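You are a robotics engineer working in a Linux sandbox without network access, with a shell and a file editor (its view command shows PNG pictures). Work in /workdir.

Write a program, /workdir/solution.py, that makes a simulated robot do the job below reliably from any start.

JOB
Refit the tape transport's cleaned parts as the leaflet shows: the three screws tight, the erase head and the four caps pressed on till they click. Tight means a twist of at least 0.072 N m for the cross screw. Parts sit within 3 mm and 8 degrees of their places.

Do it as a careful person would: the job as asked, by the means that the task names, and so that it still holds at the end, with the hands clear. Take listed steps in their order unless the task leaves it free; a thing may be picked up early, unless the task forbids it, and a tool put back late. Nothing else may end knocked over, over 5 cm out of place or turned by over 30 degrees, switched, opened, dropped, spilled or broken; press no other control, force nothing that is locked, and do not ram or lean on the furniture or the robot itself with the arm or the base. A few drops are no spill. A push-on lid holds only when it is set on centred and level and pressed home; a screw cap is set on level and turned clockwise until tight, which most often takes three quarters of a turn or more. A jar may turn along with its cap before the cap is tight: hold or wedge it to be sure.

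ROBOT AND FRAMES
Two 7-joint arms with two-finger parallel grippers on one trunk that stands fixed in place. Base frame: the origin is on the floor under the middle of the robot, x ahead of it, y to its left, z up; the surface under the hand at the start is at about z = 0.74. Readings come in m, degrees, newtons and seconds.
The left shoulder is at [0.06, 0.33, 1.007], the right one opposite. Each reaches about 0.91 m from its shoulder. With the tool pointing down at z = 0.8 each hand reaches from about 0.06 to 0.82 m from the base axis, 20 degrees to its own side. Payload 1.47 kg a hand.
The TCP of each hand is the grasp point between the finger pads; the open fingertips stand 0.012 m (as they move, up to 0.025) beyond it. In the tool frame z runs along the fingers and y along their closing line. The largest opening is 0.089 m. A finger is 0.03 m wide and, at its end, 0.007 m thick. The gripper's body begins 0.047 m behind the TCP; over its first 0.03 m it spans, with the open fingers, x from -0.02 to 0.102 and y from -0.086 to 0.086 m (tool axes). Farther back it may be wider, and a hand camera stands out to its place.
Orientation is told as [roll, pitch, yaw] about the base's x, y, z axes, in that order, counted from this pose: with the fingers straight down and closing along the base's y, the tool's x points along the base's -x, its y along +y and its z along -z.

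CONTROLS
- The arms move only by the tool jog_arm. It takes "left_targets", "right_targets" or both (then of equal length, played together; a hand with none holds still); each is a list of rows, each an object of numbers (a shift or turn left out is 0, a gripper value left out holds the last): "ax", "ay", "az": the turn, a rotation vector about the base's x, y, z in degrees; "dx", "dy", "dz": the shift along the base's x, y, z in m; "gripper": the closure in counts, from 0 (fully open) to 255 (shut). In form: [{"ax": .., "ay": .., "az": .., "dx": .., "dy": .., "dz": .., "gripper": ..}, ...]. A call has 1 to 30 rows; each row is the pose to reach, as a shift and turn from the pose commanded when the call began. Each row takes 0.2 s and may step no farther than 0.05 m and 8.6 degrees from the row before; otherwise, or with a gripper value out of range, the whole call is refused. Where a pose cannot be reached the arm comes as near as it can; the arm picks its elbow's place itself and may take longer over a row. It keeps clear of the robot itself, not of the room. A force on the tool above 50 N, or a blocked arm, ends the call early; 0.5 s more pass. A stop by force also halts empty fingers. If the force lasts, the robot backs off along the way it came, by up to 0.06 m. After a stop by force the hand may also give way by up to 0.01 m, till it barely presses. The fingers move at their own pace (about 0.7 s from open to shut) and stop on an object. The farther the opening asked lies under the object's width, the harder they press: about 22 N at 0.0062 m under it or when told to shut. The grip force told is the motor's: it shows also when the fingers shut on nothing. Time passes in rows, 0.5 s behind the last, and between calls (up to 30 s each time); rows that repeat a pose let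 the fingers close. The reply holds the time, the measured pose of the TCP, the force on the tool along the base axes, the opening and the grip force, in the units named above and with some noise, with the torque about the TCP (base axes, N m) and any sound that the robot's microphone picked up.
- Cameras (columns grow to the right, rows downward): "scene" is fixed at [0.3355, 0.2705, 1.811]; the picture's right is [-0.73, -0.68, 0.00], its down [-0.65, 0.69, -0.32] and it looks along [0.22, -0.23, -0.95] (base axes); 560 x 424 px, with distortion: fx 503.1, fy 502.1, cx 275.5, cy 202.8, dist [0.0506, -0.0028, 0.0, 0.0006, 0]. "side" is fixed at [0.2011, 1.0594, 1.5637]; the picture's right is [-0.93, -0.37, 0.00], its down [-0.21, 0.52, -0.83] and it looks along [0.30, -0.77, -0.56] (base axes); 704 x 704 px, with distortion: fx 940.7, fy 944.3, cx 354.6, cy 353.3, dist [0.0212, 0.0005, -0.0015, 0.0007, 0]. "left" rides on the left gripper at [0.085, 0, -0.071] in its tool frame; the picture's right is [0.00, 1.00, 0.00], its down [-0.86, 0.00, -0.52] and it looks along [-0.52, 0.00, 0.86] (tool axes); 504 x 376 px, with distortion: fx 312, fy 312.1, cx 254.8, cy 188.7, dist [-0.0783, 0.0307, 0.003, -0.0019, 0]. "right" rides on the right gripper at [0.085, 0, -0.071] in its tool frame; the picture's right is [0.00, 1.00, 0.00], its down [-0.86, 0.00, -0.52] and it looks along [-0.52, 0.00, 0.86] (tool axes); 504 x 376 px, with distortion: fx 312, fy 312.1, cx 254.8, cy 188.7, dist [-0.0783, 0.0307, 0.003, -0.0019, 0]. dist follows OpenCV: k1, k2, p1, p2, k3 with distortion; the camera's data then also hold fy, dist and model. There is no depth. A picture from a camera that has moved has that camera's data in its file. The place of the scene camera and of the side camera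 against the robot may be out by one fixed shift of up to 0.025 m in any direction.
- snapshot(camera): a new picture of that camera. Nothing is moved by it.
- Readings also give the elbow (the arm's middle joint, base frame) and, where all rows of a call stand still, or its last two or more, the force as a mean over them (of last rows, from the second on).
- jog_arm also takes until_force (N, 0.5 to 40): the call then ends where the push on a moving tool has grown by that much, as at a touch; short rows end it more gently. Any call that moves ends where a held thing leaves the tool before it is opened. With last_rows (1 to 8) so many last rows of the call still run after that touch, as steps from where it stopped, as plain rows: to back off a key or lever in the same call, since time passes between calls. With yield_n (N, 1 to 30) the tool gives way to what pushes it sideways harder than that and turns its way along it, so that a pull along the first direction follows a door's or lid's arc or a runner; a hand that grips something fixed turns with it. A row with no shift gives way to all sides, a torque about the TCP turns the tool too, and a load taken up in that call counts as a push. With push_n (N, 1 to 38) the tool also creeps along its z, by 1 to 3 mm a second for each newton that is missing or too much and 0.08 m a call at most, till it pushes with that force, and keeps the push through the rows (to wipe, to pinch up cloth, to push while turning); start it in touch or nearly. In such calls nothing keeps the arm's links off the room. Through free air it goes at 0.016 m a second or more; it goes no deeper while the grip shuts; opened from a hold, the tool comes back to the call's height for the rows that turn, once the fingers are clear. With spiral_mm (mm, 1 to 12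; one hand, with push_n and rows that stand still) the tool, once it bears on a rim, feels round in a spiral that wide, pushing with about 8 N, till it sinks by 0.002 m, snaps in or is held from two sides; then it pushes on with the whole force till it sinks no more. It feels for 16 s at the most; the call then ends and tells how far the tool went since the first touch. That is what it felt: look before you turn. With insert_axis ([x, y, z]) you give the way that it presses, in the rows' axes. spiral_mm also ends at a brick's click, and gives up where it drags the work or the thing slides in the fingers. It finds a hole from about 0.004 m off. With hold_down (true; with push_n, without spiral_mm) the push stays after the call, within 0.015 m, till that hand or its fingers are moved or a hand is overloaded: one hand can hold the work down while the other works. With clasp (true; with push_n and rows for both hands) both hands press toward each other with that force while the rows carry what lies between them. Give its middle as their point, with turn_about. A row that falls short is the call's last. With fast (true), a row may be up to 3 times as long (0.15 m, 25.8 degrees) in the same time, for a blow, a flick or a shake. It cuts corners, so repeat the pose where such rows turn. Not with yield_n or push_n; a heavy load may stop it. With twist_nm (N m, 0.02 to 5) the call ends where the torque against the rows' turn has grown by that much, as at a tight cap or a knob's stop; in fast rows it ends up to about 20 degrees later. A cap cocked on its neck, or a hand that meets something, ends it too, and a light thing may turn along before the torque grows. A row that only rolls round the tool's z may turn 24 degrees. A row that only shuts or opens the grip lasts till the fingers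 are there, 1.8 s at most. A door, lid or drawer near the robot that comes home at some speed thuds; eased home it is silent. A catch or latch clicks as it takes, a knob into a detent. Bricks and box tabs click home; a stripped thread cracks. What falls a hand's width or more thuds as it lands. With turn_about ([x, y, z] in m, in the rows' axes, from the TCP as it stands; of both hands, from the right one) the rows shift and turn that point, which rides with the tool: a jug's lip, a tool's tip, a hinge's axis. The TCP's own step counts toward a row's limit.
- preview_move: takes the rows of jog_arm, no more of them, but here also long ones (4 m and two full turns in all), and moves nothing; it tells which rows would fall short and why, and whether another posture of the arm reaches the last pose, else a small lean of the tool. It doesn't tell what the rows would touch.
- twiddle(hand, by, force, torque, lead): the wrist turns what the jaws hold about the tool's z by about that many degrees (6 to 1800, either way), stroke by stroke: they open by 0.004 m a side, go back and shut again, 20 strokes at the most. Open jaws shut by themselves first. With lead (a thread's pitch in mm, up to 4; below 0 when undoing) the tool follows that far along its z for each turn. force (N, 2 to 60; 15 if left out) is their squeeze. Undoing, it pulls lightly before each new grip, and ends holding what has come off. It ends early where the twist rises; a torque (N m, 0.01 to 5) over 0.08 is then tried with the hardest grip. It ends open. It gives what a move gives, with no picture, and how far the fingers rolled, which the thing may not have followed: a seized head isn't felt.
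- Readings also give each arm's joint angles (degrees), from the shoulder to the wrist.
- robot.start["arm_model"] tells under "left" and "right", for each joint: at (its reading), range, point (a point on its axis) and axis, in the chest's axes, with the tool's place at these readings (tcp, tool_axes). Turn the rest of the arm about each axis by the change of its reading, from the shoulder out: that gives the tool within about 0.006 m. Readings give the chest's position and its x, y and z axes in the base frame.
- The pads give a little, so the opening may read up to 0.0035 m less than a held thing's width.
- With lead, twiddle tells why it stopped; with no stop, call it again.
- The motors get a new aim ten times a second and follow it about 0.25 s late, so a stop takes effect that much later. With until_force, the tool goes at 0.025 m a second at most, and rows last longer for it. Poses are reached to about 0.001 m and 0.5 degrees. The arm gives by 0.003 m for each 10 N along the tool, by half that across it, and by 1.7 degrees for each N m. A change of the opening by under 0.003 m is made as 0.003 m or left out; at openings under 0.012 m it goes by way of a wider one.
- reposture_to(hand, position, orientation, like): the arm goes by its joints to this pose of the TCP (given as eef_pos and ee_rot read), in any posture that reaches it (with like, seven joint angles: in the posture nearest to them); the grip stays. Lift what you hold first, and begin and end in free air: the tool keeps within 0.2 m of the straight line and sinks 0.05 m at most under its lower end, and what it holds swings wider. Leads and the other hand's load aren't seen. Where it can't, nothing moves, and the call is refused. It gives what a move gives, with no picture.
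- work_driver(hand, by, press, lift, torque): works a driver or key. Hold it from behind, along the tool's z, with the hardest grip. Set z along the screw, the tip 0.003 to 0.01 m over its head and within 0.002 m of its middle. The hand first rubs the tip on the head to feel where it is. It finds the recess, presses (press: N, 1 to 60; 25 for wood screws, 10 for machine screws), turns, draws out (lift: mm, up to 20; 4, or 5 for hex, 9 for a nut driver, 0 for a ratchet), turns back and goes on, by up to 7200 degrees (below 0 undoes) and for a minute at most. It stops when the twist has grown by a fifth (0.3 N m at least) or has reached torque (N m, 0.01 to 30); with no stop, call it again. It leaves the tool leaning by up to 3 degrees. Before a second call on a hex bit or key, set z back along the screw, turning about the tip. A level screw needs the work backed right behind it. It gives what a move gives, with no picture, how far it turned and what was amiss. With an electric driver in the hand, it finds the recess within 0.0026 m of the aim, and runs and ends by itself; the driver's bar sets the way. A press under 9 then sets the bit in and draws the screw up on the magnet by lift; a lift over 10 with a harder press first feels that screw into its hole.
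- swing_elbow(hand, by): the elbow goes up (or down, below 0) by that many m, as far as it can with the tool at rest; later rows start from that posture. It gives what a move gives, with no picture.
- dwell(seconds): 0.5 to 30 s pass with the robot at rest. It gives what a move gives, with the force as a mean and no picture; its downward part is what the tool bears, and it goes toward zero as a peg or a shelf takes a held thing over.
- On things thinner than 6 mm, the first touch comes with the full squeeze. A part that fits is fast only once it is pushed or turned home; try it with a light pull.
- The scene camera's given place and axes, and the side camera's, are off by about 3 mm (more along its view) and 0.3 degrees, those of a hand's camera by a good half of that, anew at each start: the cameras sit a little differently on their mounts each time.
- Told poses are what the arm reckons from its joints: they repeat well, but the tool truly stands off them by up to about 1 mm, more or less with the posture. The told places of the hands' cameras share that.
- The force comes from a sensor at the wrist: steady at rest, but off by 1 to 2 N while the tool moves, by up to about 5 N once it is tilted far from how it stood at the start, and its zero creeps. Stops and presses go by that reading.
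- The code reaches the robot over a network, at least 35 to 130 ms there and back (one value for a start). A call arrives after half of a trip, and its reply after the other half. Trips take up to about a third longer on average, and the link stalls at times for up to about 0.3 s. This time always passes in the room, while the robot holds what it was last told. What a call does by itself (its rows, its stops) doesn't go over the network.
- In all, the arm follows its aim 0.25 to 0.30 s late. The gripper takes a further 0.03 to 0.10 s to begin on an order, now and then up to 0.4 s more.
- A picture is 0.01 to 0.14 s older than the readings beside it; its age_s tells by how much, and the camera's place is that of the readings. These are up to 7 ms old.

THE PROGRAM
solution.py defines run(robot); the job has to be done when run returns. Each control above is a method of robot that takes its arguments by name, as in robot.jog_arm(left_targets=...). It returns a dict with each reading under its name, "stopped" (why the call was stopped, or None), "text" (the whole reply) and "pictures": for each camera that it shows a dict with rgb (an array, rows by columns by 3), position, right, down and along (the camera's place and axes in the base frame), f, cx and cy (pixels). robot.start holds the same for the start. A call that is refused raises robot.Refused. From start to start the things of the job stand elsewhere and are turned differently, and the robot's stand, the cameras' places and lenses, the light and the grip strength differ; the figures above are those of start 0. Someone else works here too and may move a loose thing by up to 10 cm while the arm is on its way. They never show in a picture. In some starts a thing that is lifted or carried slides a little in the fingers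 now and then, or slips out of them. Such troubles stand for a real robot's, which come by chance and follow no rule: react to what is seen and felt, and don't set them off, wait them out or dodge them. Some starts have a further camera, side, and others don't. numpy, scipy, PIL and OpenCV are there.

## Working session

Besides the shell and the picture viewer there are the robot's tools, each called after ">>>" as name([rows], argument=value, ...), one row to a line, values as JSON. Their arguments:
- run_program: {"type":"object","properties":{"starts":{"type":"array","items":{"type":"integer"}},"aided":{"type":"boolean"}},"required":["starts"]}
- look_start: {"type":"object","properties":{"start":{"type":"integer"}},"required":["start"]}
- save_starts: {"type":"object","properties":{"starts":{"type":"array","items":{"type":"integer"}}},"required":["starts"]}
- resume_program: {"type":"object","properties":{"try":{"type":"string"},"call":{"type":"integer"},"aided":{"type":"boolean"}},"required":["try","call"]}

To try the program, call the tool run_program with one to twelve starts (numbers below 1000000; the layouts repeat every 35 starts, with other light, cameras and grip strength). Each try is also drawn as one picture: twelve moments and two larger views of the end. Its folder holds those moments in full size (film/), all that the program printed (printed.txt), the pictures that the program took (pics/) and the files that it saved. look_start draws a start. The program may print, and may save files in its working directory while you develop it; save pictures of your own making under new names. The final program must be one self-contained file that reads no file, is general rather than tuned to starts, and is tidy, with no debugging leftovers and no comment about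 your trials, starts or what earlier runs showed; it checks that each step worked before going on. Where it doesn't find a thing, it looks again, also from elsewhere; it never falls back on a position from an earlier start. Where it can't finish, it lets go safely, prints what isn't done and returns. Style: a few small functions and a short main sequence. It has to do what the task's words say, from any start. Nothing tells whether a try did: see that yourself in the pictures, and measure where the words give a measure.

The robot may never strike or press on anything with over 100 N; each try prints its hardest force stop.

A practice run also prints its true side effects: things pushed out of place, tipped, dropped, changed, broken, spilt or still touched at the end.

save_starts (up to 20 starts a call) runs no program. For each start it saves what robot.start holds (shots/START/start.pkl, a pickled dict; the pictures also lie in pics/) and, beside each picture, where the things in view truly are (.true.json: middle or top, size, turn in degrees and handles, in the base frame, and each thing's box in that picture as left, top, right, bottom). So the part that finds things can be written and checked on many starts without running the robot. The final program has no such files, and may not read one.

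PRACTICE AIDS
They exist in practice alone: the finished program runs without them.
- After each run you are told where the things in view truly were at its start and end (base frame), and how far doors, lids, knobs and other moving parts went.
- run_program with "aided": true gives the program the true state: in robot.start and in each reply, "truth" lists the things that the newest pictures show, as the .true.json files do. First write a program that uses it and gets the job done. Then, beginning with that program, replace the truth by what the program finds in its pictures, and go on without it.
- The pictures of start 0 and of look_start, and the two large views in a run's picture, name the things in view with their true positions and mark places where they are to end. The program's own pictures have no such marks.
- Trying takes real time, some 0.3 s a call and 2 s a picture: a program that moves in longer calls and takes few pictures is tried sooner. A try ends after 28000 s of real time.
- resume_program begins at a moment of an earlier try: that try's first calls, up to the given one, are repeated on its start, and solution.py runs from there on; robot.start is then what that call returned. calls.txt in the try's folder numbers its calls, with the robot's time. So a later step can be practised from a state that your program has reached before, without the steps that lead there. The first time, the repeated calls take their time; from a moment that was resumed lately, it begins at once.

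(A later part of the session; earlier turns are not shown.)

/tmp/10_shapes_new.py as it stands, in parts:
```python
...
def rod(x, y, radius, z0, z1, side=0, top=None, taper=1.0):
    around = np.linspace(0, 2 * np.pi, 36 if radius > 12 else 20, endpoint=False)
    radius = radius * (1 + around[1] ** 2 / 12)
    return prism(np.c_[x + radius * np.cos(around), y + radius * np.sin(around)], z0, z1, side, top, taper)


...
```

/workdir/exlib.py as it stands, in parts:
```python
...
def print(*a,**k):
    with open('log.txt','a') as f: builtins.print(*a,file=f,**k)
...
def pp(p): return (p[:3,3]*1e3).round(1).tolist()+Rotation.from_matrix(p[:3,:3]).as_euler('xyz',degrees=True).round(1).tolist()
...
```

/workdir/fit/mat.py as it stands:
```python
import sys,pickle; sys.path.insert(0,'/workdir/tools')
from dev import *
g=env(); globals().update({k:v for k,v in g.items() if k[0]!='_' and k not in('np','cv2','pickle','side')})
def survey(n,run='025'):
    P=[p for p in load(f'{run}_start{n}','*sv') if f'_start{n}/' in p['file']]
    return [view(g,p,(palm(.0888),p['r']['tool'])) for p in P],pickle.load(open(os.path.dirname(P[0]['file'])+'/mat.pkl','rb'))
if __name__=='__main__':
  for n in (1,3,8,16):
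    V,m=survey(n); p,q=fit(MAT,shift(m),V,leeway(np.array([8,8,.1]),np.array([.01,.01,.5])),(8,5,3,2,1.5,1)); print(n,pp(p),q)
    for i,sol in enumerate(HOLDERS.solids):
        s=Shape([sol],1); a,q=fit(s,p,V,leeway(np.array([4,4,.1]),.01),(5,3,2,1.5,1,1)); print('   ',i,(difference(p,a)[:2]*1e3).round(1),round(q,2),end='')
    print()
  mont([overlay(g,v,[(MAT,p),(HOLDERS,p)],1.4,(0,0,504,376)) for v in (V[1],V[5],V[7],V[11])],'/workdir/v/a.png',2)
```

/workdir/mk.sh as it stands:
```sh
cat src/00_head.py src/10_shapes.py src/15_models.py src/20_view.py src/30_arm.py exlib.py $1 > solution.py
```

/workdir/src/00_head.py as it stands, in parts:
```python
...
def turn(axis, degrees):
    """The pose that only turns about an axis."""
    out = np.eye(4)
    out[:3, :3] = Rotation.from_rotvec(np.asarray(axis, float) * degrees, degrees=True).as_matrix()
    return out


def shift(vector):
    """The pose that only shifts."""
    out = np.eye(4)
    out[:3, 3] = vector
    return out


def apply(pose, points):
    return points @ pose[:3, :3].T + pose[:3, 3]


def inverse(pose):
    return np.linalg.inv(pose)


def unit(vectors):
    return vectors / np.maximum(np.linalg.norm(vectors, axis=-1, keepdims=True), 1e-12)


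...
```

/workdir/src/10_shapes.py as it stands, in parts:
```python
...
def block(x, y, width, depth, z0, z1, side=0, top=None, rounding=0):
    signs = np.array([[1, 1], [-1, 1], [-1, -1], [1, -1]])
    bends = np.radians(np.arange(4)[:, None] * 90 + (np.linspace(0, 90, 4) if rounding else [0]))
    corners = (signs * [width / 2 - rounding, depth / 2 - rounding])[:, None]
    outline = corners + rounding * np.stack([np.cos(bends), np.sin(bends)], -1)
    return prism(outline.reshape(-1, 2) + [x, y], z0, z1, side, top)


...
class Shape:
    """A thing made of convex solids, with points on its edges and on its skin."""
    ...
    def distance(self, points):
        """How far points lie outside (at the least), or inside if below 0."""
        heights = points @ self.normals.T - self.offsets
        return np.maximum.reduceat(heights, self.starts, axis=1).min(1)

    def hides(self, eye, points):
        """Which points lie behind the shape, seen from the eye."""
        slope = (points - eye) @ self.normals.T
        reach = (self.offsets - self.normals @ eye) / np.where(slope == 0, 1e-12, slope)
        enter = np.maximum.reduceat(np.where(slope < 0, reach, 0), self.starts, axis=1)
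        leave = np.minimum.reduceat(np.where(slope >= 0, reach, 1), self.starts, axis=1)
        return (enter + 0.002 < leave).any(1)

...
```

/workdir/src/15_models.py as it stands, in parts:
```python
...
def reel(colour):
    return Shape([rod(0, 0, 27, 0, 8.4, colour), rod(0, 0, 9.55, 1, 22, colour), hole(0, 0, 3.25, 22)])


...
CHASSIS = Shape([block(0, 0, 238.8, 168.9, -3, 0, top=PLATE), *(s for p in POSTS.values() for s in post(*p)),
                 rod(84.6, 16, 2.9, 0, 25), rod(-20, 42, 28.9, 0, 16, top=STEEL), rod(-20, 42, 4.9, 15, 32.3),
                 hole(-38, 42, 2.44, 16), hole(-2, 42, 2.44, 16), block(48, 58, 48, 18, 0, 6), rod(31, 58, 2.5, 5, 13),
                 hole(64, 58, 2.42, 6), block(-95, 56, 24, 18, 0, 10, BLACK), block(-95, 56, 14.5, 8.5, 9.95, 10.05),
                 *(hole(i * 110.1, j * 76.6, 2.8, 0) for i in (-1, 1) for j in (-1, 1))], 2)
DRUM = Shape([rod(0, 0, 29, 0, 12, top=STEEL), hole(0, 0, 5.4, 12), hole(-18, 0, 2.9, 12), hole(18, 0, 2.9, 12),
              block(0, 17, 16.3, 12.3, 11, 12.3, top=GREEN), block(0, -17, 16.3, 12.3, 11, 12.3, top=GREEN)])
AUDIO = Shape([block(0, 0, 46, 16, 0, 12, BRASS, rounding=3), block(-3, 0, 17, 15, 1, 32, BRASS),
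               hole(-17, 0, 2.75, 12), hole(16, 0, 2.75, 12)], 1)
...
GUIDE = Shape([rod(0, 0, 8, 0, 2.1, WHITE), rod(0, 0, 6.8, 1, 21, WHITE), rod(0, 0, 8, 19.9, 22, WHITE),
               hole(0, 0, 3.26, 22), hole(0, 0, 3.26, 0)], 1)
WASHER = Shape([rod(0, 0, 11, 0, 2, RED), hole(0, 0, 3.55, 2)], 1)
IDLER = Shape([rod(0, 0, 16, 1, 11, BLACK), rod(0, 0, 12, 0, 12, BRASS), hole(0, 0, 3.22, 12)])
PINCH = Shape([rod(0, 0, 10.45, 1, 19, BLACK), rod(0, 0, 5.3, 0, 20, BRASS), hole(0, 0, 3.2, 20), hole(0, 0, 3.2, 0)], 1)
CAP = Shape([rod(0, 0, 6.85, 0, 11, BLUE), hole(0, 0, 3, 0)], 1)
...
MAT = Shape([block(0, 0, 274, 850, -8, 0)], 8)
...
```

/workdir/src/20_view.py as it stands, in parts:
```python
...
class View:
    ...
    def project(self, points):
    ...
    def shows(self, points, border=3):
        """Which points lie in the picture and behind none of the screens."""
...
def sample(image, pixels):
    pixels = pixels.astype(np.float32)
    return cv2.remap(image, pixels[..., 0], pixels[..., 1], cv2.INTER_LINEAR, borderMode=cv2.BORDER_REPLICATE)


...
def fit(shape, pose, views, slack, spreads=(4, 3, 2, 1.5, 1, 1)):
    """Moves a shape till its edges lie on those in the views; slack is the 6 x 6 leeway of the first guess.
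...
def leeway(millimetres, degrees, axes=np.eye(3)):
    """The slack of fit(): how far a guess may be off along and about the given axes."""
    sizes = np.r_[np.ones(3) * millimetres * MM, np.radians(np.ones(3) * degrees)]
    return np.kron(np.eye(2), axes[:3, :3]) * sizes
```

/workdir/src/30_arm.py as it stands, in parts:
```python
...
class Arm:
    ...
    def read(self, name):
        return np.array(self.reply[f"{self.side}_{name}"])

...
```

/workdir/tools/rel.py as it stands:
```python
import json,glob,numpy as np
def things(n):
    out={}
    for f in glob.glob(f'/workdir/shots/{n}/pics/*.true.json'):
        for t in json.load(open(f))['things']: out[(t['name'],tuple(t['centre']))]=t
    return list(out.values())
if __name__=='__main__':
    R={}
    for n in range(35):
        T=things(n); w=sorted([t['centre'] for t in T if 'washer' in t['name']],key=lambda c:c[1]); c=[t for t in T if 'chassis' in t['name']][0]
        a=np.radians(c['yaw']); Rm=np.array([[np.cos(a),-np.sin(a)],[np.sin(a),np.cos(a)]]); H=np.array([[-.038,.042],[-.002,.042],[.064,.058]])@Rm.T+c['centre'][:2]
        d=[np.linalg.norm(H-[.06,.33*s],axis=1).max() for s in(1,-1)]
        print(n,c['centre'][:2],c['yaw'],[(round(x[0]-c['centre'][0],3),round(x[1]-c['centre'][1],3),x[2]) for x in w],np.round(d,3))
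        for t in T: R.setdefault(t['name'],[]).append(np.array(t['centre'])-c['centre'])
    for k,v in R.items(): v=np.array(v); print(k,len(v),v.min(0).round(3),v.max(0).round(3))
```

```bash
cd /workdir; python - <<'EOF'
s=open('src/15_models.py').read()
a=s.index('MAT = ')
s=s[:a]+'''MAT = Shape([block(0, 0, 279.4, 859.6, -8, 0)], 8)
HOLDERS = Shape([block(84.5, -370, 16, 100, 0, 9), block(84.5, -270, 18, 24, 0, 10),
                 *(block(x, -280, 4, 200, 0, 3.8) for x in (-114.5, -66.5)),
                 *(block(-11, y, 30, 9, 0, 7) for y in (190, 250)), *(rod(-99, y, 2.5, 0, 7) for y in (180, 240, 300))], 2)
'''
open('src/15_models.py','w').write(s)
EOF
cat > fit/col.py <<'EOF'
import sys; sys.path.insert(0,'/workdir/fit')
from mat import *
from rel import things
SH={'chassis':CHASSIS,'washer':WASHER,'supply':reel(BLACK),'take-up':reel(WHITE),'idler':IDLER,'pinch':PINCH,'guide':GUIDE,'drum':DRUM,'audio':AUDIO,'cap':CAP}
D={}
for n in (1,2,3,4,5,6,7,8,9,12,16,20):
    V,m=survey(n); mat,q=fit(MAT,shift(m),V,leeway(np.array([8,8,.1]),np.array([.01,.01,.5])),(8,5,3,2,1.5,1)); T=things(n)
    G=apply(mat,np.stack(np.meshgrid(np.arange(-.3,.2,.005),np.arange(-.55,.55,.005),[0]),-1).reshape(-1,3)); d=MAT.distance(apply(inverse(mat),G)-Z*.004)
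    G=G[np.all([np.linalg.norm(G[:,:2]-t['centre'][:2],axis=1)>max(t['size'])*.6+.01 for t in T],0)]; loc=apply(inverse(mat),G); onm=(abs(loc[:,0])<.13)&(abs(loc[:,1])<.42); onw=((abs(loc[:,0])>.15)|(abs(loc[:,1])>.44))&(loc[:,0]<.15)
    def feat(v,P):
        c=np.log(sample(v.image,v.project(P)[None])[0]+8); return np.c_[c[:,0]-c[:,1],c[:,2]-c[:,1],c[:,1]]
    line=[]
    for half in (V[:6],V[6:]):
        M=np.vstack([feat(v,G[onm][v.shows(G[onm])]) for v in half]); W=np.vstack([feat(v,G[onw][v.shows(G[onw])]) for v in half if v.shows(G[onw]).any()]); ref=np.median(M,0); line+=[ref.round(2),(np.median(W,0)-ref).round(2)]
        D.setdefault('mat',[]).append(M-ref); D.setdefault('wood',[]).append(W-ref)
        for t in T:
            k=[k for k in SH if k in t['name']]
            if not k or t['tilt']>2: continue
            sh=SH[k[0]]; p=shift([*t['centre'][:2],.7795 if k[0]=='chassis' else t['foot_top_z'][0]])@turn(Z,t['yaw']); p,q=fit(sh,p,half,leeway(np.array([1,1,.2]),np.array([.1,.1,1])),(2,1))
            for v in half:
                e=apply(inverse(p),v.eye); i=np.flatnonzero((unit(e-sh.skin_points)*unit(sh.skin_areas)).sum(1)>.4); i=i[~sh.hides(e,sh.skin_points[i])]; i=i[v.shows(apply(p,sh.skin_points[i]))]
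                if len(i):
                    f=feat(v,apply(p,sh.skin_points[i]))-ref
                    for c in set(sh.skin_colours[i]): D.setdefault((int(c),k[0]),[]).append(f[sh.skin_colours[i]==c])
    print(n,pp(mat),*line)
for k in sorted(D,key=str):
    f=np.vstack(D[k]); print(k,len(f),*np.percentile(f,[5,25,50,75,95],axis=0).T.round(2))
EOF
time python fit/col.py
```

```text
1 [674.3, -109.3, 748.0, 0.0, 0.0, -0.1] [-0.11 -0.27  4.55] [ 0.39 -0.21  0.4 ] [-0.09 -0.31  4.35] [ 0.4  -0.2   0.35]
2 [623.9, -159.9, 747.9, 0.0, -0.0, 0.0] [-0.08 -0.32  4.49] [ 0.39 -0.21  0.38] [-0.11 -0.36  4.17] [ 0.41 -0.19  0.44]
3 [624.2, -10.0, 748.0, -0.0, -0.0, -0.0] [-0.1  -0.29  4.39] [ 0.4  -0.21  0.36] [-0.1  -0.34  4.35] [ 0.4  -0.2   0.39]
4 [623.4, -59.5, 748.0, -0.0, 0.0, 0.1] [-0.13 -0.24  4.37] [ 0.4  -0.2   0.37] [-0.16 -0.24  4.16] [ 0.41 -0.19  0.39]
5 [624.1, 40.8, 747.9, -0.0, 0.0, 0.1] [-0.07 -0.28  4.58] [ 0.38 -0.21  0.35] [-0.09 -0.28  4.39] [ 0.39 -0.21  0.44]
6 [624.2, -159.7, 747.9, 0.0, -0.0, 0.0] [-0.15 -0.22  4.62] [ 0.38 -0.2   0.36] [-0.12 -0.24  4.36] [ 0.4  -0.21  0.35]
7 [623.5, -160.0, 748.0, -0.0, 0.0, -0.0] [-0.13 -0.25  4.61] [ 0.38 -0.2   0.34] [-0.13 -0.27  4.39] [ 0.4  -0.21  0.39]
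8 [624.0, -60.7, 747.9, 0.0, -0.0, 0.0] [-0.08 -0.29  4.65] [ 0.36 -0.21  0.38] [-0.13 -0.28  4.51] [ 0.39 -0.22  0.41]
9 [624.0, -109.7, 747.9, -0.0, -0.0, 0.1] [-0.09 -0.27  4.61] [ 0.38 -0.21  0.38] [-0.1  -0.28  4.41] [ 0.4  -0.21  0.35]
12 [624.2, -9.4, 748.0, -0.0, 0.0, 0.0] [-0.12 -0.24  4.45] [ 0.38 -0.2   0.44] [-0.13 -0.25  4.3 ] [ 0.4  -0.2   0.36]
16 [616.6, -180.6, 747.9, -0.0, -0.0, 0.5] [-0.08 -0.27  4.79] [ 0.35 -0.2   0.36] [-0.06 -0.3   4.5 ] [ 0.38 -0.21  0.44]
20 [674.4, 40.5, 747.9, -0.0, -0.0, 0.1] [-0.14 -0.26  4.6 ] [ 0.39 -0.21  0.31] [-0.16 -0.27  4.31] [ 0.4  -0.21  0.41]
(1, 'guide') 48584 [0.12 0.18 0.21 0.3  0.35] [-0.16 -0.08 -0.01  0.08  0.13] [-0.22  0.    0.22  0.71  0.99]
(1, 'take-up') 14911 [0.09 0.18 0.18 0.19 0.21] [0.01 0.08 0.1  0.11 0.13] [0.2  0.61 0.74 0.82 0.91]
(2, 'chassis') 184 [0.16 0.17 0.19 0.24 0.29] [-0.12 -0.01  0.07  0.15  0.18] [-1.6  -1.32 -0.53 -0.24  0.23]
(2, 'idler') 7804 [0.09 0.2  0.26 0.33 0.38] [-0.48 -0.22 -0.04  0.04  0.09] [-1.58 -0.68 -0.47 -0.31  0.04]
(2, 'pinch') 9807 [0.09 0.19 0.23 0.27 0.37] [-0.42 -0.09  0.    0.06  0.11] [-1.68 -1.29 -0.59 -0.38 -0.09]
(2, 'supply') 17478 [0.1  0.16 0.17 0.18 0.19] [0.05 0.14 0.16 0.16 0.18] [-1.12 -0.4  -0.26 -0.14  0.06]
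(3, 'chassis') 495 [0.08 0.1  0.14 0.16 0.2 ] [0.11 0.17 0.2  0.27 0.31] [0.26 0.76 0.96 1.13 1.22]
(3, 'drum') 10343 [0.09 0.11 0.13 0.15 0.18] [0.14 0.17 0.21 0.25 0.27] [0.4  0.7  0.87 0.96 1.11]
(4, 'audio') 5369 [0.16 0.31 0.37 0.44 0.62] [-1.39 -1.03 -0.84 -0.65 -0.36] [-0.91 -0.29  0.35  0.71  1.1 ]
(4, 'chassis') 1073 [0.21 0.23 0.26 0.37 0.43] [-1.02 -0.75 -0.14 -0.07 -0.02] [-0.18  0.18  0.39  0.6   0.88]
(4, 'idler') 7919 [0.28 0.33 0.35 0.37 0.39] [-0.89 -0.66 -0.53 -0.43 -0.33] [0.22 0.44 0.55 0.65 0.74]
(4, 'pinch') 1619 [0.14 0.23 0.32 0.35 0.37] [-0.63 -0.53 -0.47 -0.39 -0.13] [0.05 0.28 0.44 0.6  0.79]
(5, 'washer') 33506 [0.66 0.87 0.94 0.98 1.  ] [-0.18 -0.12 -0.09 -0.06 -0.02] [-0.53 -0.39 -0.3  -0.21 -0.08]
(6, 'cap') 37905 [-0.5  -0.34 -0.24 -0.15  0.02] [0.24 0.46 0.52 0.56 0.61] [-0.89 -0.27  0.17  0.37  0.6 ]
(7, 'drum') 2145 [-0.27 -0.14 -0.05  0.01  0.06] [-0.25 -0.14 -0.05  0.03  0.12] [-0.09  0.19  0.3   0.41  0.64]
(9, 'chassis') 10386 [0.17 0.18 0.19 0.2  0.22] [-0.04 -0.02 -0.    0.02  0.04] [0.24 0.48 0.65 0.86 0.99]
mat 175036 [-0.04 -0.02  0.    0.02  0.28] [-0.14 -0.02  0.    0.01  0.04] [-0.44 -0.13  0.    0.09  0.27]
wood 221589 [0.34 0.37 0.39 0.41 0.43] [-0.27 -0.23 -0.21 -0.19 -0.16] [0.11 0.28 0.38 0.48 0.69]
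real	0m12.427s
user	0m19.378s
sys	0m0.519s
```

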